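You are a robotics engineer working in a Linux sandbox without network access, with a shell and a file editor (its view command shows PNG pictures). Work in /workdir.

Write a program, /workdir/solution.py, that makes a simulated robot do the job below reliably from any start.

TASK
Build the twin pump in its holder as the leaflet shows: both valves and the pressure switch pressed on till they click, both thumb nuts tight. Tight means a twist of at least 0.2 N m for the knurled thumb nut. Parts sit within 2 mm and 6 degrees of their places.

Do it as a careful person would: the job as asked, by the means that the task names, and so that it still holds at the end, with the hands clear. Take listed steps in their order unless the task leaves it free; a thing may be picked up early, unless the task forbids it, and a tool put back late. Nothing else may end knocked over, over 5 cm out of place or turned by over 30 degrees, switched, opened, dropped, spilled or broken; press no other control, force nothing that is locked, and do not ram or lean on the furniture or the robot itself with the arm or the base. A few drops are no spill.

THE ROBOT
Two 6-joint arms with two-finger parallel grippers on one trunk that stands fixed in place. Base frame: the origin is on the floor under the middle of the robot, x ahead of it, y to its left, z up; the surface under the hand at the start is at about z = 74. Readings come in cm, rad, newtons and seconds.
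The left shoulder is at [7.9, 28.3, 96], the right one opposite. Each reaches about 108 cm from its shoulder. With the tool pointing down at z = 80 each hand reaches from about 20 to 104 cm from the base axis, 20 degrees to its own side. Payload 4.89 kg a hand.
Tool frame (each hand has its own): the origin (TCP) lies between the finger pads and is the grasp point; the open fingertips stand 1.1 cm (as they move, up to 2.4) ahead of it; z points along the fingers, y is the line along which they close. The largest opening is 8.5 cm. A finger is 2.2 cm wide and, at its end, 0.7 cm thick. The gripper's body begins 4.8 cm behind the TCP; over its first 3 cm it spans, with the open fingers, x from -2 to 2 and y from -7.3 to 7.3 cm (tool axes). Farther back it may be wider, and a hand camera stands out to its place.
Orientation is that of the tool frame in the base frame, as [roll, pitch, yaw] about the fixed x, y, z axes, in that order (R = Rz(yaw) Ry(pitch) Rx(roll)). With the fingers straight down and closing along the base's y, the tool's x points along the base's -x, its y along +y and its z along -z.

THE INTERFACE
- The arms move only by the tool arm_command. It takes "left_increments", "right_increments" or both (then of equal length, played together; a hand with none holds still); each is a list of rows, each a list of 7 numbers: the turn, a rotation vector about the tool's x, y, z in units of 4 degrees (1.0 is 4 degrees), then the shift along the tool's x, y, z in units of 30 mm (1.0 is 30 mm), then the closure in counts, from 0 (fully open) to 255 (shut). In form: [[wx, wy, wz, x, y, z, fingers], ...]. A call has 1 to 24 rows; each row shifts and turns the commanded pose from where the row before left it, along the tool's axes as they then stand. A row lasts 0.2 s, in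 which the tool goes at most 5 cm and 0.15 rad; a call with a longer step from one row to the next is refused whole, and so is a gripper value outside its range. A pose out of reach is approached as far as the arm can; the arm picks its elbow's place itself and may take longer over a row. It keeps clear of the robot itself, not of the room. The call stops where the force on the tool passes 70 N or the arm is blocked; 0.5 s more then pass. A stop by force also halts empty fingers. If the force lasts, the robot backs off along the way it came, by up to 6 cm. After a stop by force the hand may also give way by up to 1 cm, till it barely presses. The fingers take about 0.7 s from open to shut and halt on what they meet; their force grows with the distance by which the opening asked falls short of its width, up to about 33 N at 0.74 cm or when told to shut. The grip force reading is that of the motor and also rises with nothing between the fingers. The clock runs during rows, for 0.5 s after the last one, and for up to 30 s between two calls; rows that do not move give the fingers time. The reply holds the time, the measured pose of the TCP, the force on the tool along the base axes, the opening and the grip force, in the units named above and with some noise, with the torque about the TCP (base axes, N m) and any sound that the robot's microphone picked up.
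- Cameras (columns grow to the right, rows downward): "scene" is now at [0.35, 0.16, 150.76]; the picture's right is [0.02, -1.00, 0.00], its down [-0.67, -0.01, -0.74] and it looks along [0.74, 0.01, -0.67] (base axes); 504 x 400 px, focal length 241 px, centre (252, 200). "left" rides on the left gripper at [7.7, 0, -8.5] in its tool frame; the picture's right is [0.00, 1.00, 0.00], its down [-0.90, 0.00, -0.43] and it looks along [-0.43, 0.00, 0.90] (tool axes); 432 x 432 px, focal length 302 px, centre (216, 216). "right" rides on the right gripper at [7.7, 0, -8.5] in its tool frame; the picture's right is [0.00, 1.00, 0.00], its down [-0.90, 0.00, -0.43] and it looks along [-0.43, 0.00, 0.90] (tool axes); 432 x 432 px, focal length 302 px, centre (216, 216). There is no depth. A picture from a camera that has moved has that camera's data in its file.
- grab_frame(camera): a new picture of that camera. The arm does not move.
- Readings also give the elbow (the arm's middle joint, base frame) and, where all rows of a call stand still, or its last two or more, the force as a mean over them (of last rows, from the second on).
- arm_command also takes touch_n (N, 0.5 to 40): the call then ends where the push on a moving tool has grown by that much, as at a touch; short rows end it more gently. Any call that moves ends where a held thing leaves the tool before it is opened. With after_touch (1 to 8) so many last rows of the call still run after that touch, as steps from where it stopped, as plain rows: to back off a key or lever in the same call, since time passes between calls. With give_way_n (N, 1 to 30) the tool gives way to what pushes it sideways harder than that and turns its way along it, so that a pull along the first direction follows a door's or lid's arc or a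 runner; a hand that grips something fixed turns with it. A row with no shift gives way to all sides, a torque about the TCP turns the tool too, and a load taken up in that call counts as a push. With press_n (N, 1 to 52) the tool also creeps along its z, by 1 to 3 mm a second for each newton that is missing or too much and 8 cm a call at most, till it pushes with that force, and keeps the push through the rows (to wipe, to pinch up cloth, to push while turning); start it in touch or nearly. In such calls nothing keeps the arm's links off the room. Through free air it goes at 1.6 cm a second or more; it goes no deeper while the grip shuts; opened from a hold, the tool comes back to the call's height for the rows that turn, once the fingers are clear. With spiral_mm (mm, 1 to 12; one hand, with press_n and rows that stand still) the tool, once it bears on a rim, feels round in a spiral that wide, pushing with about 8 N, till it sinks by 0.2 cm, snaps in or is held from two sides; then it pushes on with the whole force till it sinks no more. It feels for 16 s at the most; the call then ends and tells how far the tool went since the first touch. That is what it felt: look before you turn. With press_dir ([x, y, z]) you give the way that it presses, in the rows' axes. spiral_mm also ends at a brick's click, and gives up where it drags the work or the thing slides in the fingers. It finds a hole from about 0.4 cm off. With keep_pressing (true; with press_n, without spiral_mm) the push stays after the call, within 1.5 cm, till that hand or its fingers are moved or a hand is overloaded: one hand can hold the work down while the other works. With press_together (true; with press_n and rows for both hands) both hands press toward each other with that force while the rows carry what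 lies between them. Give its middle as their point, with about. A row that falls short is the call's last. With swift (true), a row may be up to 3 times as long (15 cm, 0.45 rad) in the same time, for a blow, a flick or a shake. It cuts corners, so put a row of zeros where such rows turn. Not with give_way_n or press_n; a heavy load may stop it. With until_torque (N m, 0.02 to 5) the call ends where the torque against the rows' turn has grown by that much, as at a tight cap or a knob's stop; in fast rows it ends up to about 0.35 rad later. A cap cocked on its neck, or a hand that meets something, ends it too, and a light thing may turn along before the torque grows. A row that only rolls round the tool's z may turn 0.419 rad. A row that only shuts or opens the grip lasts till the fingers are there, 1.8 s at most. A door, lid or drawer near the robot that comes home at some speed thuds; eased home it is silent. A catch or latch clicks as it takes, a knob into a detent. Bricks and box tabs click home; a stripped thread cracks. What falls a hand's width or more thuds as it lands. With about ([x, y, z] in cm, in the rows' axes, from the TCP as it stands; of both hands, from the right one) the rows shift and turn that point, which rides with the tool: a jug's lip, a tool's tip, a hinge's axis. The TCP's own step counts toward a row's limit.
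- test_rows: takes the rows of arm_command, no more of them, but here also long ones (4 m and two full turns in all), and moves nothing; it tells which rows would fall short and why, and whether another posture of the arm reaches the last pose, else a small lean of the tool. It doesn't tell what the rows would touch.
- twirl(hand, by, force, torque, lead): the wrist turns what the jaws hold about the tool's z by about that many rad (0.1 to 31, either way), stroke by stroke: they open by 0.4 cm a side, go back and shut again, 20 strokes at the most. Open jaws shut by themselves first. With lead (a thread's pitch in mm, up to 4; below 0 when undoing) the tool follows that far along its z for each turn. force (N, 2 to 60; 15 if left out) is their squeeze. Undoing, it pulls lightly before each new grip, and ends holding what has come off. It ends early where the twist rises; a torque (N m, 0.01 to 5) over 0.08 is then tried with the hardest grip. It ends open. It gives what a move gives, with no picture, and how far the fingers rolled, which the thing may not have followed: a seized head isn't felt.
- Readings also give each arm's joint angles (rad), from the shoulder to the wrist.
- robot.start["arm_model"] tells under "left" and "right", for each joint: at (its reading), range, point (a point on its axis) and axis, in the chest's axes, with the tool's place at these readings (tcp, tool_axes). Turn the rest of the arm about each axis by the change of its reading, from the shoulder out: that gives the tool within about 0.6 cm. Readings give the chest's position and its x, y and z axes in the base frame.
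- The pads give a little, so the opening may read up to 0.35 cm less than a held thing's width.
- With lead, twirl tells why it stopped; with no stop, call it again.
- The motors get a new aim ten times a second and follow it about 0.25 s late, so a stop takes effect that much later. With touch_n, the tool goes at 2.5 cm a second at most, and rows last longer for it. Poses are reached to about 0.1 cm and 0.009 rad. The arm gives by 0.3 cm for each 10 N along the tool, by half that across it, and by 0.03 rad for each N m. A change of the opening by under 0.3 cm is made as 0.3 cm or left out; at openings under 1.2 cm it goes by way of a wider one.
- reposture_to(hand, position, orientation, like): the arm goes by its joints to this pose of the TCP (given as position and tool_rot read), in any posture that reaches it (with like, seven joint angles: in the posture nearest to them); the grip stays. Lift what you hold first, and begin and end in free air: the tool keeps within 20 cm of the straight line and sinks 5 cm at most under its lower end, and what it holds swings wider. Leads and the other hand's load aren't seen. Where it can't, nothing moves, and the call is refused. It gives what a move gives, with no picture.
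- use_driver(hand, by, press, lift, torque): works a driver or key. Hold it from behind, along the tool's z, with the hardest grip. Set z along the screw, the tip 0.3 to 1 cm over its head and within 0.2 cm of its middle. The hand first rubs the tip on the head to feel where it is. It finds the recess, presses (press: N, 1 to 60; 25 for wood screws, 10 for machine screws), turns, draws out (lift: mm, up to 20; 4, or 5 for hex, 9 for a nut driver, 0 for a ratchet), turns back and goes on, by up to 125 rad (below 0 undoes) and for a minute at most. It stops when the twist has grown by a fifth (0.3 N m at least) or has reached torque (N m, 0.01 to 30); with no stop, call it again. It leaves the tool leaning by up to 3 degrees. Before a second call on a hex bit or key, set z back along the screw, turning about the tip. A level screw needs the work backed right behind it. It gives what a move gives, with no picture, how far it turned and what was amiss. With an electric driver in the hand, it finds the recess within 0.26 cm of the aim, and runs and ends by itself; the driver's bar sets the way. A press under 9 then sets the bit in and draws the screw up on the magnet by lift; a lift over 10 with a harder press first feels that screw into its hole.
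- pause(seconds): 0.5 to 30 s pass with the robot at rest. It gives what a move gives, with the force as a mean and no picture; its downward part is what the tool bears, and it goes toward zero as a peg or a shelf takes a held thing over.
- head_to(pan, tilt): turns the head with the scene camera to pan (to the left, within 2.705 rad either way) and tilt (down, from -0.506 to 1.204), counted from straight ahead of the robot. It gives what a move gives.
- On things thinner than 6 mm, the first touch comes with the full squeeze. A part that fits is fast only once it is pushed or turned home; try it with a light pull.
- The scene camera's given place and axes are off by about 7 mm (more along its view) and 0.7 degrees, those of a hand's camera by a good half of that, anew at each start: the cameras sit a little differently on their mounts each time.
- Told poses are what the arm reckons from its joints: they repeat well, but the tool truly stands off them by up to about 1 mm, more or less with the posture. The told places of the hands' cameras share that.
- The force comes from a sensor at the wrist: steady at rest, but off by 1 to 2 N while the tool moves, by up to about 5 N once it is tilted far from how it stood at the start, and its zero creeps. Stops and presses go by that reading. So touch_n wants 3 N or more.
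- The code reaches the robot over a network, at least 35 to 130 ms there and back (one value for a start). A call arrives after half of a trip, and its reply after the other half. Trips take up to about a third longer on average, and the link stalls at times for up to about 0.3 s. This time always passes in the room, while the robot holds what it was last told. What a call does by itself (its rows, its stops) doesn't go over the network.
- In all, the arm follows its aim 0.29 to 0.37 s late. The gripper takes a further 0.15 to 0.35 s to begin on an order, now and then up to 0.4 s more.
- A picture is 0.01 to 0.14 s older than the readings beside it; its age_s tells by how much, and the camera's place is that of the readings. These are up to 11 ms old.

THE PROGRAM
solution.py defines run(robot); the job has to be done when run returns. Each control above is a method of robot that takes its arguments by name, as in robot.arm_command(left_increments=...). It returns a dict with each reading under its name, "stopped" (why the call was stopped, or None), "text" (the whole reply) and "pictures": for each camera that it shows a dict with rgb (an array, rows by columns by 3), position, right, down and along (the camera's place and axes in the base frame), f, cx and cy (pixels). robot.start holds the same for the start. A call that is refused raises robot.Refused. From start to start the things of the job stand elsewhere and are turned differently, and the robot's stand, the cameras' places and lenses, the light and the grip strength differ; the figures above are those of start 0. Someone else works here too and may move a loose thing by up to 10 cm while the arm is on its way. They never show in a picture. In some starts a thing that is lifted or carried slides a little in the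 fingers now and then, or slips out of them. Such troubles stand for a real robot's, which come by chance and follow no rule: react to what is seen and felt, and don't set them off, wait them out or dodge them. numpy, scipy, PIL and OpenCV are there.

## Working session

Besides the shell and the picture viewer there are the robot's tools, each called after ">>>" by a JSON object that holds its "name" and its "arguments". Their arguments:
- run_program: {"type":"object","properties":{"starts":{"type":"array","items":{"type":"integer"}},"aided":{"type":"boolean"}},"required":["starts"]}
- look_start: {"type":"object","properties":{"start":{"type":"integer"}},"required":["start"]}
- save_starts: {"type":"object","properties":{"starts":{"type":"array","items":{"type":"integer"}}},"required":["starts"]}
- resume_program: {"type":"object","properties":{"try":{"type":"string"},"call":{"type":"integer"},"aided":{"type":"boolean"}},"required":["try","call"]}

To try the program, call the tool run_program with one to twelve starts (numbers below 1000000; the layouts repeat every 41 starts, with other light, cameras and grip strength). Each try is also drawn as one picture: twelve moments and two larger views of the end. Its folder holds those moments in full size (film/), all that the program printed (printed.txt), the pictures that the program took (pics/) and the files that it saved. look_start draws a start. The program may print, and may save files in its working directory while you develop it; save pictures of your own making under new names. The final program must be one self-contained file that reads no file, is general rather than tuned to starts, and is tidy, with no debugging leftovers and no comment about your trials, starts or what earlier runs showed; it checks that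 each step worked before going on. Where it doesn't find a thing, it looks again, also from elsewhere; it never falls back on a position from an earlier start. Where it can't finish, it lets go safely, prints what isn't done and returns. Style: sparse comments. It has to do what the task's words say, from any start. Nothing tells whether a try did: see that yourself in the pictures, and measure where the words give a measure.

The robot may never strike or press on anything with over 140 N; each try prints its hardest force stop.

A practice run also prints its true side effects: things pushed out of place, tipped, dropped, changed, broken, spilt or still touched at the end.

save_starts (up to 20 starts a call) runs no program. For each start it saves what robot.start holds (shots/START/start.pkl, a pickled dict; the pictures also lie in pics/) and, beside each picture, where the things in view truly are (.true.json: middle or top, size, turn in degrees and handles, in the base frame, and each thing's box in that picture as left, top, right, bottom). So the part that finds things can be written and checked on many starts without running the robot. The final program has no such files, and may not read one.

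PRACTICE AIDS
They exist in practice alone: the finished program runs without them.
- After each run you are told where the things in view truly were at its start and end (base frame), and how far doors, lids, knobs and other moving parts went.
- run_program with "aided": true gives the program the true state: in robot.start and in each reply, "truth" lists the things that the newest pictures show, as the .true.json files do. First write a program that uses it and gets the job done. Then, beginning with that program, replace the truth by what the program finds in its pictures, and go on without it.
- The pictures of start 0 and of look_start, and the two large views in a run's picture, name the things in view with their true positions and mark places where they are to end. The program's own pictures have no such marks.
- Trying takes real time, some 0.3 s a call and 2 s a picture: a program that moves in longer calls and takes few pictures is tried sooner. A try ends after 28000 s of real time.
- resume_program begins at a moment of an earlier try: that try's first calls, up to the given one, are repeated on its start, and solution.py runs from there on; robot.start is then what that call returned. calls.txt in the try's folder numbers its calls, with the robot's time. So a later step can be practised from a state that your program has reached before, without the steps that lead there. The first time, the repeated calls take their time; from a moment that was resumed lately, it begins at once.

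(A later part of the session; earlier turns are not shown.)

```bash
cd /workdir && cat src/s1_geometry.py src/s2_parts.py
```

```text
"""Builds the twin pump in its holder. Lengths are in cm, angles in rad, poses are 4x4 matrices."""
from dataclasses import dataclass
from functools import cached_property, lru_cache
from itertools import product

import cv2
import numpy as np
from numpy import pi, radians
from numpy.linalg import inv, norm
from scipy.ndimage import gaussian_filter, gaussian_filter1d
from scipy.spatial.transform import Rotation

TABLE = 74.0
X, Y, Z = np.eye(3)


# ---------------------------------------------------------------- geometry

def shift(x=0.0, y=0.0, z=0.0):
    pose = np.eye(4)
    pose[:3, 3] = x, y, z
    return pose


def turn(vector):
    pose = np.eye(4)
    pose[:3, :3] = cv2.Rodrigues(np.asarray(vector, float))[0]
    return pose


def turned(pose, vector, about):
    return shift(*about) @ turn(vector) @ shift(*-np.asarray(about)) @ pose


def rotation_of(pose):
    return Rotation.from_matrix(pose[:3, :3]).as_rotvec()


def apply(pose, points):
    return np.asarray(points, float) @ pose[:3, :3].T + pose[:3, 3]


def unit(v):
    return v / np.maximum(norm(v, axis=-1, keepdims=True), 1e-9)


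def wrap(angle, period=2 * pi):
    return (angle + period / 2) % period - period / 2


def swing(a, b):
    """The shortest rotation vector that takes direction a to direction b."""
    axis = np.cross(a, b)
    angle = np.arctan2(norm(axis), np.dot(a, b))
    return angle * (unit(axis) if norm(axis) > 1e-9 else X)


def yaw_of(pose):
    return np.arctan2(pose[1, 0], pose[0, 0])


def tilt_of(pose):
    return np.arccos(np.clip(pose[2, 2], -1, 1))


def levelled(pose, z=None):
    return shift(*pose[:2, 3], pose[2, 3] if z is None else z) @ turn(yaw_of(pose) * Z)


@dataclass
class Slab:
    """An upright prism whose plan is a rectangle (half sides hx, hy) grown by r."""
    r: float
    z0: float
    z1: float
    x: float = 0.0
    y: float = 0.0
    hx: float = 0.0
    hy: float = 0.0

    def plan_distance(self, p):
        a, b = abs(p[..., 0] - self.x) - self.hx, abs(p[..., 1] - self.y) - self.hy
        return corner_distance(a, b) - self.r

    def distance(self, p):
        return corner_distance(self.plan_distance(p), np.maximum(self.z0 - p[..., 2], p[..., 2] - self.z1))

    def outline(self, z):
        """Evenly spaced points round the slab at height z, and their outward normals."""
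        quarter = np.linspace(0, pi / 2, 25)
        angle = np.concatenate([quarter + k * pi / 2 for k in range(4)] + [[0]])
        signs = np.vstack([np.repeat([[1, 1], [-1, 1], [-1, -1], [1, -1]], 25, 0), [1, 1]])
        normal = np.stack([np.cos(angle), np.sin(angle)], 1)
        path = signs * [self.hx, self.hy] + self.r * normal + [self.x, self.y]
        run = np.append(0, np.cumsum(norm(np.diff(path, axis=0), axis=1)))
        count = int(15 * np.sqrt(run[-1]))
        at = (np.arange(count) + 0.5) * run[-1] / count
        x, y, nx, ny = (np.interp(at, run, column) for column in np.hstack([path, normal]).T)
        return np.stack([x, y, 0 * x + z], 1), np.stack([nx, ny, 0 * x], 1)


def corner_distance(a, b):
    return np.sqrt(np.maximum(a, 0) ** 2 + np.maximum(b, 0) ** 2) + np.minimum(np.maximum(a, b), 0)


def twice(r, z0, z1, x=0.0, y=0.0, **half):
    return [Slab(r, z0, z1, s * x, s * y, **half) for s in (1, -1)]


class Shape:
    """Solid slabs less hollow ones. Marks are flat slabs whose outlines show on a face."""

    def __init__(self, solids, holes=(), marks=()):
        self.solids, self.holes, self.marks = solids, holes, marks
        self.top = max(s.z1 for s in solids)
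        self.radius = max(np.hypot(abs(s.x) + s.hx, abs(s.y) + s.hy) + s.r for s in solids)
        self.middle = Z * (self.top + min(s.z0 for s in solids)) / 2
        self.reach = np.hypot(self.radius, self.top - self.middle[2])

    def distance(self, p):
        d = np.min([s.distance(p) for s in self.solids], 0)
        for hole in self.holes:
            d = np.maximum(d, -np.maximum(hole.plan_distance(p), np.maximum(hole.z0 - p[..., 2], p[..., 2] - hole.z1) - 0.1))
        return d

    def hides(self, points, eye):
        ray = eye - points
        far = np.minimum(norm(ray, axis=1), norm(points - self.middle, axis=1) + self.reach)
        steps = 0.1 + far[:, None, None] * np.linspace(0, 1, 40)[:, None] ** 1.5
        return (self.distance(points[:, None] + steps * unit(ray)[:, None]) < -0.02).any(1)

    @cached_property
    def rims(self):
        """Rows of point, tangent and facing (1 up, -1 down) along the level edges."""
        rows = []
        for slabs, outward in ((self.solids, 1), (self.holes, -1), (self.marks, 0)):
            for slab, up in product(slabs, (1, -1)):
                p, n = slab.outline(slab.z1 if up > 0 else slab.z0)
                side, face = 0.05 * outward * n, 0.03 * up * Z
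                keep = (self.distance(p - side + face) > 0) & (self.distance(p - side - face) < 0)
                if outward:
                    keep &= self.distance(p + side - face) > 0
                rows.append(np.column_stack([p, np.cross(Z, n), np.full(len(p), up)])[keep])
        return np.vstack(rows)

    def edges(self, eye, whole):
        """Points and tangents of the edges seen from eye: the upper rims, or with whole all of them."""
        rows = [self.rims[(self.rims[:, 6] > 0) | whole, :6]]
        for s in self.solids if whole else ():
            if s.hx == s.hy == 0 and s.z1 - s.z0 > 0.3 and s.plan_distance(eye) > 1:
                dx, dy = eye[0] - s.x, eye[1] - s.y
                angles = np.arctan2(dy, dx) + np.array([1, -1]) * np.arccos(s.r / np.hypot(dx, dy))
                heights = np.linspace(s.z0 + 0.1, s.z1 - 0.1, int(7 * np.sqrt(s.z1 - s.z0)))
                rows.append([[s.x + s.r * np.cos(a), s.y + s.r * np.sin(a), z, *Z] for a in angles for z in heights])
        rows = np.vstack(rows)
        rows = rows[~self.hides(rows[:, :3], eye)]
        return rows[:, :3], rows[:, 3:]

    def surface(self, step):
        """Points on the outside, about step apart."""
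        found = []
        for s in self.solids:
            w, d = s.hx + s.r, s.hy + s.r
            spans = (s.x - w, s.x + w), (s.y - d, s.y + d), (s.z0, s.z1)
            grid = np.meshgrid(*(np.linspace(a, b, int(np.ceil((b - a) / step)) + 1) for a, b in spans))
            p = np.stack(grid, -1).reshape(-1, 3)
            core = np.clip(p, [s.x - s.hx, s.y - s.hy, s.z0], [s.x + s.hx, s.y + s.hy, s.z1])
            p = core + unit(p - core) * np.minimum(norm(p - core, axis=1, keepdims=True), s.r)
            found.append(p[abs(self.distance(p)) < 0.01])
        return np.vstack(found)

    @cached_property
    def skin(self):
        return self.surface(np.clip(self.radius / 6, 0.2, 1.1))

    @cached_property
    def hulls(self):
        return [np.vstack([s.outline(s.z0)[0], s.outline(s.z1)[0]]) for s in self.solids]

    @cached_property
    def fine_skin(self):
        return self.surface(0.13)


class Relief:
    """The height of everything on the table, as a map."""
    CORNER, SIZE = np.array([25.0, -70.0]), np.array([100.0, 140.0])

    def __init__(self, things, ground, cell=0.1):
        self.cell, self.grown = cell, {}
        size = np.round(self.SIZE / cell).astype(int)
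        self.map = cv2.resize(ground, tuple(size[::-1]), interpolation=cv2.INTER_NEAREST)
        for thing in things:
            points = apply(thing.pose, thing.kind.shape.fine_skin)
            np.maximum.at(self.map, self.cells(points), points[:, 2].astype(np.float32))

    def cells(self, points):
        index = ((points[..., :2] - self.CORNER) / self.cell).astype(int).clip(0, np.subtract(self.map.shape, 1))
        return index[..., 0], index[..., 1]

    def over(self, points, margin):
        """How high the points are over whatever lies within margin of them."""
        if margin not in self.grown:
            size = 2 * int(round(margin / self.cell)) + 1
            self.grown[margin] = cv2.dilate(self.map, cv2.getStructuringElement(cv2.MORPH_ELLIPSE, (size, size)))
        return points[..., 2] - self.grown[margin][self.cells(points)]

    def gap(self, points, margin):
        return self.over(points, margin).min()


# ---------------------------------------------------------------- the parts

SHAFT, STUD = 2.8, 6.78


@dataclass(eq=False)
class Kind:
    """A part. Its frame has the origin under its middle, z up and x along its length."""
    name: str
    count: int
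    tones: tuple
    shape: Shape
    face: float        # height of the face that shows most from above
    grips: tuple = ()  # width, height and how far the fingertips pass that height; the first serves for fitting

    @property
    def round(self):
        return self.shape.radius < 3


HOLDER = Kind('holder', 1, ('white', 'grey'), Shape(
    [Slab(0.4, 0, 0.78, hx=7.965, hy=3.17), Slab(0.4, 0.78, 4.236, hx=5.12, hy=2.566)],
    twice(2.135, 0.9, 4.236, SHAFT)), 1.2)
BOARD = Kind('seal board', 1, ('wood', 'white'), Shape(
    [Slab(0.4, 0, 1.0, hx=9.1, hy=4.8)]), 1.0)
MOTOR = Kind('motor unit', 1, ('black',), Shape(
    [Slab(2.58, 5.9, 6.4, hx=5.15), *twice(1.85, 0, 5.9, SHAFT), *twice(0.6, 6.4, 6.55, SHAFT),
     *twice(0.25, 6.55, 7.9, SHAFT), *twice(0.3, 6.4, 13.9, STUD)]), 6.4, ((5.2, 6.15, 0.85),))
HUB = Kind('drive hub', 2, ('yellow',), Shape(
    [Slab(0.98, 0, 0.9), Slab(0.5, 0.9, 1.7)], [Slab(0.26, 0, 1.7)]), 0.9, ((2.0, 0.55, 0.35),))
BEARING = Kind('bearing', 2, ('red', 'white', 'grey'), Shape(
    [Slab(1.27, 0, 0.8)], [Slab(0.53, 0, 0.8)], [Slab(0.74, 0, 0.8), Slab(1.07, 0, 0.8)]), 0.8, ((2.56, 0.45, 0.3),))
WOBBLE = Kind('wobble plate', 2, ('white',), Shape(
    [Slab(1.79, 0, 1.25)], [Slab(1.35, 0, 0.6)]), 1.25, ((3.55, 0.7, 0.4),))
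HOUSING = Kind('drive housing', 1, ('black',), Shape(
    [*twice(2.69, 0, 3.6, SHAFT), *twice(0.9, 0, 3.6, STUD), Slab(0, 0, 3.6, hx=6.3, hy=0.6),
     Slab(0, 0, 3.6, hx=1.0, hy=1.5)],
    [*twice(2.35, 2.8, 3.6, SHAFT), *twice(1.95, 0, 2.7, SHAFT), *twice(0.33, 0, 3.6, STUD)]), 3.6, ((4.1, 2.7, 0.9),))
DIAPHRAGM = Kind('diaphragm', 2, ('grey',), Shape(
    [Slab(2.28, 0, 0.4), Slab(0.67, 0.4, 1.2)]), 0.4, ((1.35, 0.88, 0.33), (4.56, 0.2, 0.35)))
PLATE = Kind('valve plate', 2, ('blue',), Shape(
    [Slab(2.28, 0, 1.4)], [Slab(0.35, 0, 1.4)]), 1.4, ((4.55, 1.0, 0.35), (4.55, 0.7, 0.4)))
VALVE = Kind('umbrella valve', 2, ('red',), Shape(
    [Slab(1.02, 0.4, 0.5), Slab(0.25, 0, 0.4), Slab(0.61, 0.5, 1.46)]), 0.8, ((1.2, 1.08, 0.38), (2.04, 0.45, 0.35)))
GASKET = Kind('gasket', 1, ('orange',), Shape(
    [*twice(2.69, 0, 0.4, SHAFT), *twice(0.88, 0, 0.4, STUD), Slab(0, 0, 0.4, hx=6.3, hy=0.4),
     Slab(0, 0, 0.4, hx=1.0, hy=1.0)],
    [*twice(2.35, 0, 0.4, SHAFT), *twice(0.34, 0, 0.4, STUD)]), 0.4, ((1.4, 0.2, 0.35),))
HEAD = Kind('pump head', 1, ('grey',), Shape(
    [*twice(2.7, 0, 2.07, SHAFT), *twice(0.89, 0, 2.2, STUD), Slab(0.95, 0, 3.1), Slab(0, 0, 0.8, hx=6.3, hy=0.6),
     Slab(0, 0, 2.07, hx=1.0, hy=1.2), Slab(0.1, 0.8, 1.4, hx=0.3, hy=3.7)],
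    twice(0.33, 0, 2.2, STUD)), 2.1, ((1.92, 2.7, 0.4),))
NUT = Kind('thumb nut', 2, ('yellow',), Shape(
    [Slab(1.27, 0.4, 1.42), Slab(0.7, 0, 0.4)], [Slab(0.31, 0, 1.42)]), 1.4, ((2.56, 0.9, 0.45),))
SWITCH = Kind('pressure switch', 1, ('yellow',), Shape(
    [Slab(1.41, 0, 2.08), Slab(0.31, 2.08, 2.5)], [Slab(1.0, 0, 0.8)]), 2.1, ((2.8, 1.3, 0.5),))

KINDS = BOARD, MOTOR, HOUSING, HEAD, GASKET, PLATE, DIAPHRAGM, WOBBLE, SWITCH, NUT, BEARING, HUB, VALVE


@dataclass
class Step:
    kind: Kind
    place: float        # along the pump, from its middle
    height: float       # of the part's foot over the table when it is home
    entry: float        # how far above that it first meets the pump
    guide: Kind         # the part that sets its place
    short: float = 0.0  # how far above home the hand gets it without force


def both(kind, place, *rest):
    return [Step(kind, side * place, *rest) for side in (1, -1)]


STEPS = [Step(MOTOR, 0, 0.78, 3.5, HOLDER),
         *both(HUB, SHAFT, 7.2, 1.5, MOTOR),
         *both(BEARING, SHAFT, 8.1, 0.8, HUB),
         *both(WOBBLE, SHAFT, 8.22, 0.7, BEARING),
         Step(HOUSING, 0, 7.15, 7.55, MOTOR),
         *both(DIAPHRAGM, SHAFT, 9.8, 0.95, HOUSING),
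         *both(PLATE, SHAFT, 10.2, 0.8, HOUSING),
         *both(VALVE, SHAFT, 11.2, 0.4, PLATE, 0.1),
         Step(GASKET, 0, 10.75, 3.95, HOUSING, 1.0),
         Step(HEAD, 0, 11.13, 3.55, GASKET),
         *both(NUT, STUD, 13.32, 1.4, HEAD, 0.6),
         Step(SWITCH, 0, 13.3, 0.95, HEAD, 0.1)]


@dataclass(eq=False)
class Thing:
    kind: Kind
    pose: np.ndarray
    score: float = 1.0
    fell: bool = False

    @property
    def middle(self):
        return apply(self.pose, self.kind.shape.middle)


def tip_lead(opening):
    """How far the fingertips stand ahead of the TCP."""
    return float(np.interp(opening, [0, 0.9, 1.8, 3.1, 4.5, 5.8, 7.2, 8.5], [2.39, 2.43, 2.43, 2.34, 2.17, 1.93, 1.58, 1.08]))


@lru_cache(maxsize=None)
def hand_shape(opening):
    """Pads, finger links, palm, wrist and camera in the tool frame."""
    tip, gap = tip_lead(opening), opening / 2

    def links(hx, y0, y1, z0, z1):
        y1 = min(y1, 7.3)
        return twice(0, z0, z1, y=(y0 + y1) / 2, hx=hx, hy=(y1 - y0) / 2)

    return Shape([*links(1.1, gap, gap + 0.75, tip - 3.8, tip), *links(0.9, gap, gap + 1.4, tip - 4.0, tip - 2.0),
                  *links(1.9, gap, gap + 3.0, tip - 6.0, tip - 4.0), *links(2.0, gap / 2, gap + 4.6, -6.4, tip - 5.8),
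                  *links(2.0, 0, gap + 6.2, -9.0, -6.4), Slab(3.9, -14.0, -7.8), Slab(4.5, -20.0, -14.0),
                  Slab(0.5, -13.0, -7.8, x=8.0, hx=1.8, hy=1.8)])


@lru_cache(maxsize=None)
def hand_points(opening):
    """Points on the pads, and on the rest of the hand."""
    solids = hand_shape(opening).solids
    return Shape(solids[:2]).surface(0.4), Shape(solids[2:]).surface(1.1)
```

```bash
cd /workdir && cat src/s3_vision.py
```

```text
# ---------------------------------------------------------------- pictures

class View:
    """A hand camera's picture, with the poses of the camera and of the tool."""

    def __init__(self, picture, tool, opening, mount):
        self.rgb, self.f = np.asarray(picture['rgb'], np.uint8), picture['f']
        self.centre = np.array([picture['cx'], picture['cy']]) - 0.5
        self.told = np.eye(4)
        self.told[:3] = np.column_stack([picture[key] for key in ('right', 'down', 'along', 'position')])
        self.tool, self.hand, self.mount = tool, hand_shape(round(opening, 1)), mount

    @property
    def pose(self):
        return self.told @ self.mount

    @property
    def eye(self):
        return self.pose[:3, 3]

    def project(self, points):
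        p = apply(inv(self.pose), points)
        return self.centre + self.f * p[..., :2] / np.maximum(p[..., 2:], 0.3)

    @cached_property
    def clear(self):
        """1 where the hand is not in the picture."""
        mask = np.pad(np.ones(np.subtract(self.rgb.shape[:2], 2), np.uint8), 1)
        for s in self.hand.solids[:10]:
            corners = list(product((s.x - s.hx, s.x + s.hx), (s.y - s.hy, s.y + s.hy), (s.z0, s.z1)))
            cv2.fillConvexPoly(mask, cv2.convexHull(self.project(apply(self.tool, corners)).astype(np.int32)), 0)
        return cv2.erode(mask, np.ones((7, 7), np.uint8))

    @cached_property
    def tones(self):
        """Masks of the colours that the parts have. Brightness counts against the green mat's."""
        hue, sat, val = cv2.split(cv2.cvtColor(cv2.GaussianBlur(self.rgb.astype(np.float32), (0, 0), 0.8), cv2.COLOR_RGB2HSV))
        mat = (hue > 115) & (hue < 178) & (sat > 0.16)
        level = val / (np.median(val[mat & (self.clear > 0)]) if (mat & (self.clear > 0)).any() else 100)
        plain = ~mat & (sat < 0.36)
        return {'mat': mat,
                'red': ((hue < 11) | (hue > 335)) & (sat > 0.36),
                'orange': (hue >= 11) & (hue < 31) & (sat > 0.5),
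                'yellow': (hue >= 31) & (hue < 115) & (sat > np.where(hue < 70, 0.42, 0.6)),
                'wood': (hue > 15) & (hue < 115) & (sat < 0.5) & (level > 1),
                'blue': (hue > 200) & (hue < 250) & (sat > 0.4),
                'white': plain & (level > 1.05),
                'grey': plain & (level > 0.5) & (level < 1.6),
                'black': plain & (level < 0.95) | (level < 0.3)}

    def tone(self, names):
        return np.any([self.tones[name] for name in names], 0).astype(np.uint8)

    def beside(self, things):
        """1 where neither the hand nor any of the things is in the picture."""
        mask = self.clear.copy()
        for thing in things:
            for points in thing.kind.shape.hulls if (thing.middle - self.eye) @ self.pose[:3, 2] > 6 else ():
                cv2.fillConvexPoly(mask, cv2.convexHull(self.project(apply(thing.pose, points)).astype(np.int32)), 0)
        return cv2.erode(mask, np.ones((5, 5), np.uint8))

    @cached_property
    def slopes(self):
        smooth = cv2.GaussianBlur(self.rgb.astype(np.float32), (0, 0), 0.6)
        gx, gy = cv2.Sobel(smooth, -1, 1, 0, scale=1 / 8), cv2.Sobel(smooth, -1, 0, 1, scale=1 / 8)
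        xx, yy, xy = (gx * gx).sum(2), (gy * gy).sum(2), (gx * gy).sum(2)
        scale = cv2.dilate(xx + yy, np.ones((3, 3))) + 6 * np.median(xx + yy) + 4
        return np.dstack([xx - yy, 2 * xy]) / scale[..., None]

    def edge_pixels(self, points, tangents):
        at = self.project(points)
        along = unit(self.project(points + 0.01 * tangents) - at)
        return at, along[:, ::-1] * [1, -1]

    def edge_match(self, at, normal):
        """Near 1 where the picture has an edge across normal."""
        field, (nx, ny) = sample(self.slopes, at), normal.T
        return field[..., 0] * (nx * nx - ny * ny) + field[..., 1] * 2 * nx * ny

    def edge_offsets(self, at, normal, span):
        """Pixels along each normal to the best edge within span, and how clear that edge is."""
        steps = np.arange(-span - 2, span + 2.01, 0.25)
        line = at[:, None] + steps[:, None] * normal[:, None]
        aside = normal[:, None, ::-1] * [1, -1]
        profile = sum(sample(self.rgb, line + k * aside, cv2.INTER_CUBIC).astype(np.float32) for k in (-1, 0, 1))
        slope = norm(gaussian_filter1d(profile, 2, axis=1, order=1), axis=2)
        peak = (slope >= np.roll(slope, 1, 1)) & (slope > np.roll(slope, -1, 1)) & (abs(steps) <= span)
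        clarity = np.maximum(self.edge_match(line.swapaxes(0, 1), normal).T, 0) * peak
        best = (clarity * np.sqrt(slope) * np.exp(-(steps / span) ** 2)).argmax(1).clip(1, len(steps) - 2)
        rows = np.arange(len(at))
        a, b, c = (slope[rows, best + k] for k in (-1, 0, 1))
        return steps[best] + np.clip((a - c) / (a - 2 * b + c - 1e-6), -1, 1) / 8, clarity[rows, best]


def sample(image, at, how=cv2.INTER_LINEAR):
    grid = np.ascontiguousarray(at.reshape(len(at), -1, 2), np.float32)
    return cv2.remap(image, grid, None, how).reshape(at.shape[:-1] + image.shape[2:])


class Sighting:
    """The edges of a shape that one view shows, given the other things that may be in the way."""

    def __init__(self, view, shape, pose, whole=False, others=(), held=False):
        self.view, self.held = view, held
        self.blocks = [(view.hand, view.tool)] if held else [(t.kind.shape, t.pose) for t in others]
        points, tangents = shape.edges(apply(inv(pose), view.eye), whole)
        seen = self.shows(apply(pose, points))
        self.points, self.tangents, self.share = points[seen], tangents[seen], seen.sum() / max(len(seen), 1)

    def shows(self, points):
        if not len(points):
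            return np.zeros(0, bool)
        frame = np.ones_like(self.view.clear) if self.held else self.view.clear
        seen = sample(frame, self.view.project(points), cv2.INTER_NEAREST) > 0
        for shape, pose in self.blocks:
            local, eye = apply(inv(pose), points), apply(inv(pose), self.view.eye)
            if (norm(np.cross(unit(local - eye), shape.middle - eye), axis=1) < shape.reach)[seen].any():
                seen &= ~shape.hides(local, eye)
        return seen

    def pixels(self, pose):
        return self.view.edge_pixels(apply(pose, self.points), self.tangents @ pose[:3, :3].T)

    def equations(self, pose, span):
        """Weighted rows that tie each edge's offset to a shift and a turn about the base origin."""
        at, normal = self.pixels(pose)
        offset, clarity = self.view.edge_offsets(at, normal, span)
        camera, points = self.view.pose, apply(pose, self.points)
        depth = (points - camera[:3, 3]) @ camera[:3, 2]
        slope = np.column_stack([self.view.f * normal, -((at - self.view.centre) * normal).sum(1)])
        slope = slope @ camera[:3, :3].T / depth[:, None]
        return slope, points, offset, clarity * (clarity > 0.25)


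def robust_step(rows, offsets, weights, stiffness, drift, scale):
    """Least squares that discounts outliers, with springs that pull each unknown's drift back."""
    step = np.zeros(rows.shape[1])
    for softness in (4, 2, 1, 1):
        w = weights / (1 + ((offsets - rows @ step) / (scale * softness)) ** 2)
        step = np.linalg.solve(rows.T * w @ rows + np.diag(stiffness), rows.T @ (w * offsets) - stiffness * drift)
    return step


def sightings(kind, pose, views, most=None, **how):
    near = [v for v in views if (abs(v.project(apply(pose, kind.shape.middle)) - v.centre) < 1.1 * v.centre).all()]
    found = [Sighting(view, kind.shape, pose, **how) for view in near[:most]]
    return [s for s in found if s.share > 0.3 and len(s.points) > 8]


def slide(pose, seen, span, yaws=(0.0,)):
    """The level shift within span, and the turn, at which the edges match best."""
    ticks = np.linspace(-span, span, 21)
    moves = np.array([(x, y, 0) for x in ticks for y in ticks])
    tried = []
    for yaw in yaws:
        start, total = turned(pose, yaw * Z, pose[:3, 3]), 0
        for s in seen:
            at, normal = s.pixels(start)
            middle = apply(start, s.points.mean(0))
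            steps = s.view.project(middle + moves) - s.view.project(middle)
            total = total + s.view.edge_match(at + steps[:, None], normal).sum(1)
        tried.append((total.max(), shift(*moves[total.argmax()]) @ start))
    return max(tried, key=lambda entry: entry[0])[1]


FLAT = 1, 1, 1e-4, 1e-5, 1e-5, 0.2
LOOSE = 1, 1, 1, 0.5, 0.5, 0.5


def refine(pose, seen, play=FLAT, spans=(4, 3, 2, 1.5, 1.5)):
    """Moves a pose until its edges lie on those of the pictures. play: how free each shift and turn is."""
    drift = np.zeros(6)
    for span in spans:
        slope, points, offsets, weights = (np.concatenate(c) for c in zip(*(s.equations(pose, span) for s in seen)))
        pivot = points.mean(0)
        rows = np.hstack([slope, np.cross(points - pivot, slope)])
        step = robust_step(rows, offsets, weights, 1 / np.square(play), drift, max(0.35, span / 5))
        pose, drift = shift(*step[:3]) @ turned(pose, step[3:], pivot), drift + step
    return pose


def edge_score(pose, seen):
    found = [s.view.edge_offsets(*s.pixels(pose), 1.5) for s in seen]
    offsets, clarity = (np.concatenate(c) for c in zip(*found))
    return np.mean(np.minimum(clarity / 0.5, 1) * np.exp(-(offsets / 1.2) ** 2))


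def tone_score(kind, pose, seen):
    hits = []
    for s in seen:
        skin = kind.shape.skin[::1 + len(kind.shape.skin) // 150]
        points = apply(pose, skin[~kind.shape.hides(skin, apply(inv(pose), s.view.eye))])
        tone = cv2.dilate(s.view.tone(kind.tones), np.ones((3, 3), np.uint8))
        hits.append(sample(tone, s.view.project(points))[s.shows(points)])
    return np.concatenate([*hits, [0]]).mean()


def calibrate(mount, views, holder):
    """Corrects a camera's mount in place from several views of the holder, and returns the holder's pose."""
    seen = sightings(HOLDER, holder, views)
    guides = [refine(slide(holder, [s], 1.5), [s], (1, 1, 0.5, 1e-5, 1e-5, 0.1)) for s in seen]
    drift, play = np.zeros(9), np.array([0.5] * 3 + [0.01] * 3 + [1, 1, 0.1])
    for span in (10, 10, 5, 4, 3, 3, 2, 2, 1.5, 1.5):
        stack = []
        for s, guide in zip(seen, guides):
            slope, points, offsets, weights = s.equations(holder, span)
            if span == 10:
                at, normal = s.pixels(holder)
                offsets = ((s.pixels(guide)[0] - at) * normal).sum(1)
                weights = np.full(len(at), edge_score(guide, [s]) ** 4)
            axes = s.view.pose[:3, :3]
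            rows = [-slope @ axes, -np.cross(points - s.view.eye, slope) @ axes,
                    slope[:, :2], np.cross(points - holder[:3, 3], slope)[:, 2:]]
            stack.append((np.hstack(rows), offsets, weights))
        step = robust_step(*(np.concatenate(c) for c in zip(*stack)), 1 / play ** 2, drift, max(0.35, span / 5))
        mount[:] = mount @ shift(*step[:3]) @ turn(step[3:6])
        holder, drift = shift(*step[6:8]) @ holder @ turn(step[8] * Z), drift + step
    return holder, edge_score(holder, seen)


def blobs(kind, views, centre, span, foot, most):
    """Upright poses, best first, at which the views show a patch of the kind's colour and plan."""
    cell = 0.25
    grid = np.mgrid[-span[0]:span[0]:cell, -span[1]:span[1]:cell, 0:1][..., 0].transpose(1, 2, 0)
    grid = grid + [*centre[:2], foot + kind.face]
    votes = looks = 0
    for view in views:
        at = view.project(grid)
        votes = votes + sample((view.tone(kind.tones) * view.clear).astype(np.float32), at)
        looks = looks + sample(view.clear.astype(np.float32), at)
    mosaic = votes / np.maximum(looks, 1)
    half = int((kind.shape.radius + 1) / cell)
    patch = np.mgrid[-half:half + 1, -half:half + 1, 0:1][..., 0].transpose(1, 2, 0) * cell
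    yaws = [0.0] if kind.round else np.arange(0, pi, radians(5))
    replies = []
    for yaw in yaws:
        local = apply(turn(-yaw * Z), patch)
        gap = np.min([s.plan_distance(local) for s in kind.shape.solids if s.z1 > kind.face - 0.5], 0)
        inside, ring = gap < 0, (gap > 0.3) & (gap < 1)
        for hole in kind.shape.holes:
            inside &= (hole.plan_distance(local) > 0) | (hole.z0 > 0) | (hole.z1 < 0.7 * kind.face)
        replies.append(cv2.filter2D(mosaic, -1, (inside / inside.sum() - 0.8 * ring / ring.sum()).astype(np.float32)))
    best, which = np.max(replies, 0), np.argmax(replies, 0)
    poses = []
    while len(poses) < most and best.max() > 0.12:
        at = np.unravel_index(best.argmax(), best.shape)
        poses.append(shift(*grid[at][:2], foot) @ turn(yaws[which[at]] * Z))
        best[norm(grid - grid[at], axis=2) < min(1.6 * kind.shape.radius, 2.5)] = 0
    return poses


def rated(kind, pose, seen):
    return Thing(kind, pose, edge_score(pose, seen) * min(1, tone_score(kind, pose, seen) / 0.6) if seen else 0.0)


def standing(kind, pose, views, others=(), span=0.8):
    """Fits the kind near a pose, keeping its height and tilt."""
    near = sorted(views, key=lambda view: norm(view.eye - pose[:3, 3]))
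    seen = sorted(sightings(kind, pose, near, 7, others=others), key=lambda s: -s.share)[:4]
    if seen:
        yaws = [0.0] if kind.round else radians(np.arange(-6, 7, 1.5))
        pose = refine(slide(pose, seen, span, yaws), seen, spans=(2.5, 1.5))
    return rated(kind, pose, seen)


def overlap(a, b):
    if BOARD in (a.kind, b.kind) and a.kind is not b.kind:
        return False
    small, large = sorted((a, b), key=lambda t: t.kind.shape.radius)
    local = apply(inv(large.pose), small.middle)
    solids = large.kind.shape.solids[large.kind is HOLDER:]
    return min(s.plan_distance(local) for s in solids) < min(small.kind.shape.radius / 2, 1)


def find_things(views, centre, span, known):
    """The things in an area that are not among the known ones."""
    found = []
    for small in (False, True):
        options, blocks = [], [t for t in known + found if t.kind.shape.top > 3]
        missing = {k: k.count - sum(t.kind is k for t in known) for k in KINDS if k.round == small}
        for kind in (k for k in missing if missing[k] > 0):
            for foot in {GASKET: (1.7, 0), VALVE: (0, 0.65)}.get(kind, (0,)):
                poses = blobs(kind, views, centre, span, TABLE + foot, 8 if small else 3)
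                options += [standing(kind, pose, views, blocks) for pose in poses]
        for thing in sorted(options, key=lambda t: -t.score):
            enough = 0.25 if thing.kind is VALVE else 0.42 if small else 0.33
            if thing.score > enough and missing[thing.kind] and not any(overlap(thing, t) for t in known + found):
                found.append(thing)
                missing[thing.kind] -= 1
    return found


def ground_heights(views, things):
    """A map of the table in which all else, such as the leaflet, rises steeply from its near edge."""
    grid = np.mgrid[0.25:Relief.SIZE[0]:0.5, 0.25:Relief.SIZE[1]:0.5, 0:1][..., 0].transpose(1, 2, 0) + [*Relief.CORNER, TABLE]
    votes = 0
    for view in views:
        votes = votes + sample(view.beside(things) * np.where(view.tones['mat'], -2, 1).astype(np.float32), view.project(grid))
    foreign = cv2.morphologyEx((votes > 0.5).astype(np.uint8), cv2.MORPH_OPEN, np.ones((15, 15), np.uint8))
    run = np.zeros(foreign.shape, np.float32)
    for row in range(1, len(run)):
        run[row] = (run[row - 1] + 0.5) * foreign[row]
    return TABLE + np.minimum(1.75 * run + foreign, 27).astype(np.float32)


def lumps(kind, views, centre, span, others, relief, most=1):
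    """Places in space, best first, where the views agree on a lump of the kind's colour."""
    cell = max(0.3, span / 70)
    grid = np.mgrid[-span:span:cell, -span:span:cell, 0.2:16 if span < 20 else 3:cell].transpose(1, 2, 3, 0) + [*centre[:2], TABLE]
    alike = [t for t in others if {*t.kind.tones, *kind.tones} <= {'white', 'grey', 'black', 'wood', *kind.tones}
             and ({'white', 'grey', 'black'} & {*kind.tones} or {*t.kind.tones} & {*kind.tones})]
    votes = looks = 0
    for view in views:
        at, free = view.project(grid), view.beside(alike).astype(np.float32)
        votes = votes + sample(view.tone(kind.tones) * (0.7 * free + 0.3 * view.clear).astype(np.float32), at)
        looks = looks + sample(view.clear.astype(np.float32), at)
    share = (votes / np.maximum(looks, 1.5)) ** 3 * (relief.over(grid, 0.1) > 0)
    size = min(kind.shape.radius, 2) / cell
    reply = gaussian_filter(share, size / 2, mode='constant') - gaussian_filter(share, 1.2 * size, mode='constant')
    places = []
    while len(places) < most and reply.max() > 0.03:
        places.append(grid[np.unravel_index(reply.argmax(), reply.shape)])
        reply[norm(grid[..., :2] - places[-1][:2], axis=-1) < 1.5 * kind.shape.radius] = 0
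    return places


def tumbled(kind, place, views, others):
    """Fits of the kind at a place, begun from all the ways it can lie."""
    if kind.round:
        ways = [(tilt, yaw) for tilt in radians(np.arange(0, 181, 30))
                for yaw in np.linspace(0, 2 * pi, max(1, int(12 * np.sin(tilt))), endpoint=False)]
    else:
        ways = list(product(radians([0, 60, 90, 120, 180, 240, 270, 300]), radians(np.arange(0, 180, 12))))
    poses = [shift(*place) @ turn(yaw * Z) @ turn(tilt * X) @ shift(*-kind.shape.middle) for tilt, yaw in ways]
    for spans, keep in (((10, 7, 5), 14), ((5, 3, 2), 5)):
        fits = [free_fit(kind, pose, views, others if keep < 10 else (), spans) for pose in poses]
        poses = [pose for _, pose in sorted(fits, key=lambda fit: -fit[0])[:keep]]
    return poses


def free_fit(kind, pose, views, others, spans):
    """Fits all edges in all ways; returns how much speaks for the pose, and the pose."""
    seen = sightings(kind, pose, views, whole=True, others=others)
    if not seen:
        return -np.inf, pose
    pose = refine(pose, seen, LOOSE, spans)
    return (rated(kind, pose, seen).score - 0.3) * sum(len(s.points) for s in seen), pose


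def recognise(guess, views, others, relief):
    """The thing's pose from close views, however it lies; None if it is not there."""
    kind = guess.kind
    thing = standing(kind, guess.pose, views, others)
    seen = sightings(kind, thing.pose, views, others=others)
    if seen:
        thing = rated(kind, refine(thing.pose, seen, LOOSE), seen)
    if thing.score < 0.62 or guess.fell or tilt_of(thing.pose) > radians(8):
        poses = [thing.pose]
        for place in lumps(kind, views, guess.middle, kind.shape.radius + 2.5, others, relief):
            poses += tumbled(kind, place, views, others)
        pose = max((free_fit(kind, pose, views, others, (2, 1.5)) for pose in poses), key=lambda fit: fit[0])[1]
        if kind in (BEARING, GASKET) and pose[2, 2] < 0:
            pose = pose @ turned(np.eye(4), pi * X, kind.shape.middle)
        same = norm(pose[:3, 3] - thing.pose[:3, 3]) < 0.2 and pose[:3, 2] @ thing.pose[:3, 2] > 0.99
        if not same or tilt_of(pose) > radians(8):
            thing = rated(kind, pose, sightings(kind, pose, views, whole=True, others=others))
    if thing.score < 0.45:
        return None
    if tilt_of(thing.pose) < radians(5 if kind.round else 2) and abs(thing.pose[2, 3] - TABLE) < 0.2:
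        return standing(kind, levelled(thing.pose, TABLE), views, others, 0.2)
    return thing
```

```bash
cd /workdir && cat src/s4_arm.py
```

```text
# ---------------------------------------------------------------- the arms

DOWN = np.diag([-1.0, 1, -1, 1])
CAMERA, CAMERA_PITCH = np.array([7.7, 0, -8.5]), radians(25.5)
OPEN = 8.5


class Setback(Exception):
    """Something went wrong that another go may mend."""


class Unfinished(Exception):
    """The job cannot be finished."""


def tool_at(point, yaw, pitch=0.0):
    """Fingers down; at yaw 0 the camera is on the robot's side, and pitch leans the fingers away from it."""
    return shift(*point) @ turn(yaw * Z) @ turn(-pitch * Y) @ DOWN


def looking_at(point, distance, pitch, yaw):
    """The tool pose whose camera sees a point from pitch off the vertical, clear of the fingers."""
    pose = tool_at(point + distance * apply(turn(yaw * Z) @ turn(-pitch * Y), Z), yaw, pitch - CAMERA_PITCH + radians(6))
    return pose @ shift(*-CAMERA)


def yaw_and_lean(pose):
    quat = Rotation.from_matrix((pose @ DOWN)[:3, :3]).as_quat()
    yaw = 2 * np.arctan2(quat[2], quat[3])
    return yaw, rotation_of(turn(-yaw * Z) @ pose @ DOWN)


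class Arm:
    def __init__(self, robot, hand):
        self.robot, self.hand = robot, hand
        self.side = 1 if hand == 'left' else -1
        self.shoulder = np.array([6, 42 * self.side, 96])
        self.mount = np.eye(4)
        self.load = self.hold = None  # the thing in the fingers, and its pose in the tool frame
        self.read(robot.start)
        self.aim, self.opening = self.pose, OPEN

    def read(self, reply):
        self.pose = shift(*reply[self.hand + '_position'])
        self.pose[:3, :3] = Rotation.from_euler('xyz', reply[self.hand + '_tool_rot']).as_matrix()
        self.width = reply[self.hand + '_grip_width']
        self.squeeze = reply[self.hand + '_gripper_force']
        self.force = np.array(reply.get(self.hand + '_mean force', reply[self.hand + '_wrist_force']))
        self.stopped, self.heard = reply.get('stopped') or '', str(reply.get('heard') or '')

    def joints(self, pose):
        """The heading of the arm's plane, the two wrist joints, and how far the arm is stretched."""
        wrist = pose[:3, 3] - 24.2 * pose[:3, 2]
        dx, dy, _ = wrist - self.shoulder
        heading = np.arctan2(dy, dx) + self.side * np.arcsin(min(1, 13.4 / np.hypot(dx, dy)))
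        ahead, across = turn(heading * Z)[:3, :2].T
        inner = wrist - 10 * unit(np.cross(pose[:3, 2], across))
        return heading, wrist, inner, np.hypot((inner - self.shoulder) @ ahead, inner[2] - self.shoulder[2])

    def roll(self, pose):
        return wrap(yaw_and_lean(pose)[0] - self.joints(pose)[0])

    def reaches(self, pose):
        return 22 < self.joints(pose)[3] < 80.8 and abs(self.roll(pose)) < radians(155) and self.side * pose[1, 3] > -24

    def bulk(self, pose, opening):
        """Points on the pads, and on the rest of the hand and under the wrist."""
        pads, body = hand_points(round(opening, 1))
        heading, wrist, inner, _ = self.joints(pose)
        outward = self.side * turn(heading * Z)[:3, 1]
        hubs = np.array([wrist, inner, inner + 7 * outward, inner + 14 * outward])
        belly = np.array([(x, y, -6) for x in (-4, -2, 0, 2, 4) for y in (-4, -2, 0, 2, 4)])
        return apply(pose, pads), np.vstack([apply(pose, body), (hubs[:, None] + belly).reshape(-1, 3)])

    def play(self, poses, **options):
        """Goes through the poses, a row each; returns why it stopped, if it did."""
        closure = float(np.clip(round(255 * (1 - self.opening / OPEN)), 0, 255))
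        for first in range(0, len(poses), 24):
            rows = []
            for pose in poses[first:first + 24]:
                step, self.aim = inv(self.aim) @ pose, pose
                rows.append([*map(float, np.degrees(rotation_of(step)) / 4), *map(float, step[:3, 3] / 3), closure])
            self.read(self.robot.arm_command(**{self.hand + '_increments': rows}, **options))
            if self.stopped or norm(self.aim[:3, 3] - self.pose[:3, 3]) > 1.5:
                self.aim = self.pose
            if self.load and ('left the tool' in self.stopped or self.width < self.opening + 0.25):
                self.let_go().fell = True
                raise Setback('it slipped out of the fingers')
            if self.stopped:
                return self.stopped
        return ''

    def let_go(self):
        thing, self.load = self.load, None
        thing.pose = self.pose @ self.hold
        return thing

    def line(self, start, goal, step):
        """Poses from start to goal that turn the way the wrist can."""
        (yaw0, lean0), (yaw1, lean1) = yaw_and_lean(start), yaw_and_lean(goal)
        sweep = self.roll(goal) + self.joints(goal)[0] - self.roll(start) - self.joints(start)[0]
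        sweep = wrap(yaw1 - yaw0) if abs(wrap(sweep)) < 0.2 else sweep
        way = goal[:3, 3] - start[:3, 3]
        count = int(np.ceil(max(norm(way) / step, np.hypot(sweep, norm(lean1 - lean0)) / 0.13, 0.01)))
        return [shift(*start[:3, 3] + t * way) @ turn((yaw0 + t * sweep) * Z) @ turn(lean0 + t * (lean1 - lean0)) @ DOWN
                for t in np.arange(1, count + 1) / count]

    def within_reach(self, pose):
        while self.joints(pose)[3] > 81.0:
            pose = shift(*0.2 * unit((self.shoulder - pose[:3, 3])[:2])) @ pose
        return pose

    def follow(self, corners, step):
        poses = [self.aim]
        for corner in corners:
            poses += self.line(poses[-1], self.within_reach(corner), step)
        if self.play(poses[1:] + poses[-1:]):
            raise Setback('the arm was stopped on its way')

    def move(self, goal, step=2.0):
        self.follow([goal], step)

    def rise(self, height, step=1.5):
        self.move(shift(z=height) @ self.aim, step)

    def travel(self, goal, relief):
        """Goes to a pose, over whatever stands in the way."""
        path = [self.aim] + self.line(self.aim, goal, 1.8)
        heights = []
        for pose in path:
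            points = [*self.bulk(pose, self.width), *self.bulk(pose, max(self.opening, 0))]
            if self.load:
                points.append(apply(pose @ self.hold, self.load.kind.shape.skin))
            heights.append(pose[2, 3] + max(0, 1.6 - relief.gap(np.vstack(points), 1.5)))
        heights = np.minimum(np.maximum.accumulate(heights), np.maximum.accumulate(heights[::-1])[::-1])
        near = np.abs(np.subtract.outer(*[np.arange(len(path))] * 2))
        heights = np.max(heights - 1.8 * np.maximum(near - 1, 0), 1)
        path = [shift(z=z - pose[2, 3]) @ pose for pose, z in zip(path, heights)]
        self.follow([path[0], *path[:-1:2], path[-1], path[-1], goal], 4.0)
        self.correct(goal, 0.2)

    def correct(self, goal, tolerance):
        """Nudges the aim until the measured pose is the goal."""
        for _ in range(3):
            error = inv(self.pose) @ goal
            if abs(error[:2, 3]).max() < tolerance and abs(error[2, 3]) < 0.2 and norm(rotation_of(error)) < tolerance / 8:
                break
            self.move(self.aim @ error)
        self.aim = goal if norm(goal[:3, 3] - self.pose[:3, 3]) < 0.3 else self.pose

    def feel(self, goal, force, step=0.25):
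        """Goes toward a pose until it touches; returns whether it did."""
        poses = self.line(self.aim, goal, step)
        start, way = self.aim, goal[:3, 3] - self.aim[:3, 3]
        stopped = self.play(poses + poses[-1:], touch_n=force)
        if stopped:
            self.aim = shift(*unit(way) * ((self.pose - start)[:3, 3] @ unit(way)) - way) @ goal
        return bool(stopped)

    def grip(self, opening):
        self.opening = opening
        self.play([self.aim])

    def press(self, force, **options):
        """Pushes along the tool, then eases off; returns whether a click was heard."""
        start = self.aim
        self.play([start] * 12, press_n=force, **options)
        heard, sag = self.heard, 0.05 * max(self.force[2], 0)
        self.aim = self.pose @ shift(z=sag)
        self.play([self.aim @ shift(z=-0.85 * sag)])
        return 'snap' in heard or 'click' in heard

    def view(self):
        picture = self.robot.grab_frame(camera=self.hand)['pictures'][self.hand]
        return View(picture, self.pose, self.width, self.mount)
```

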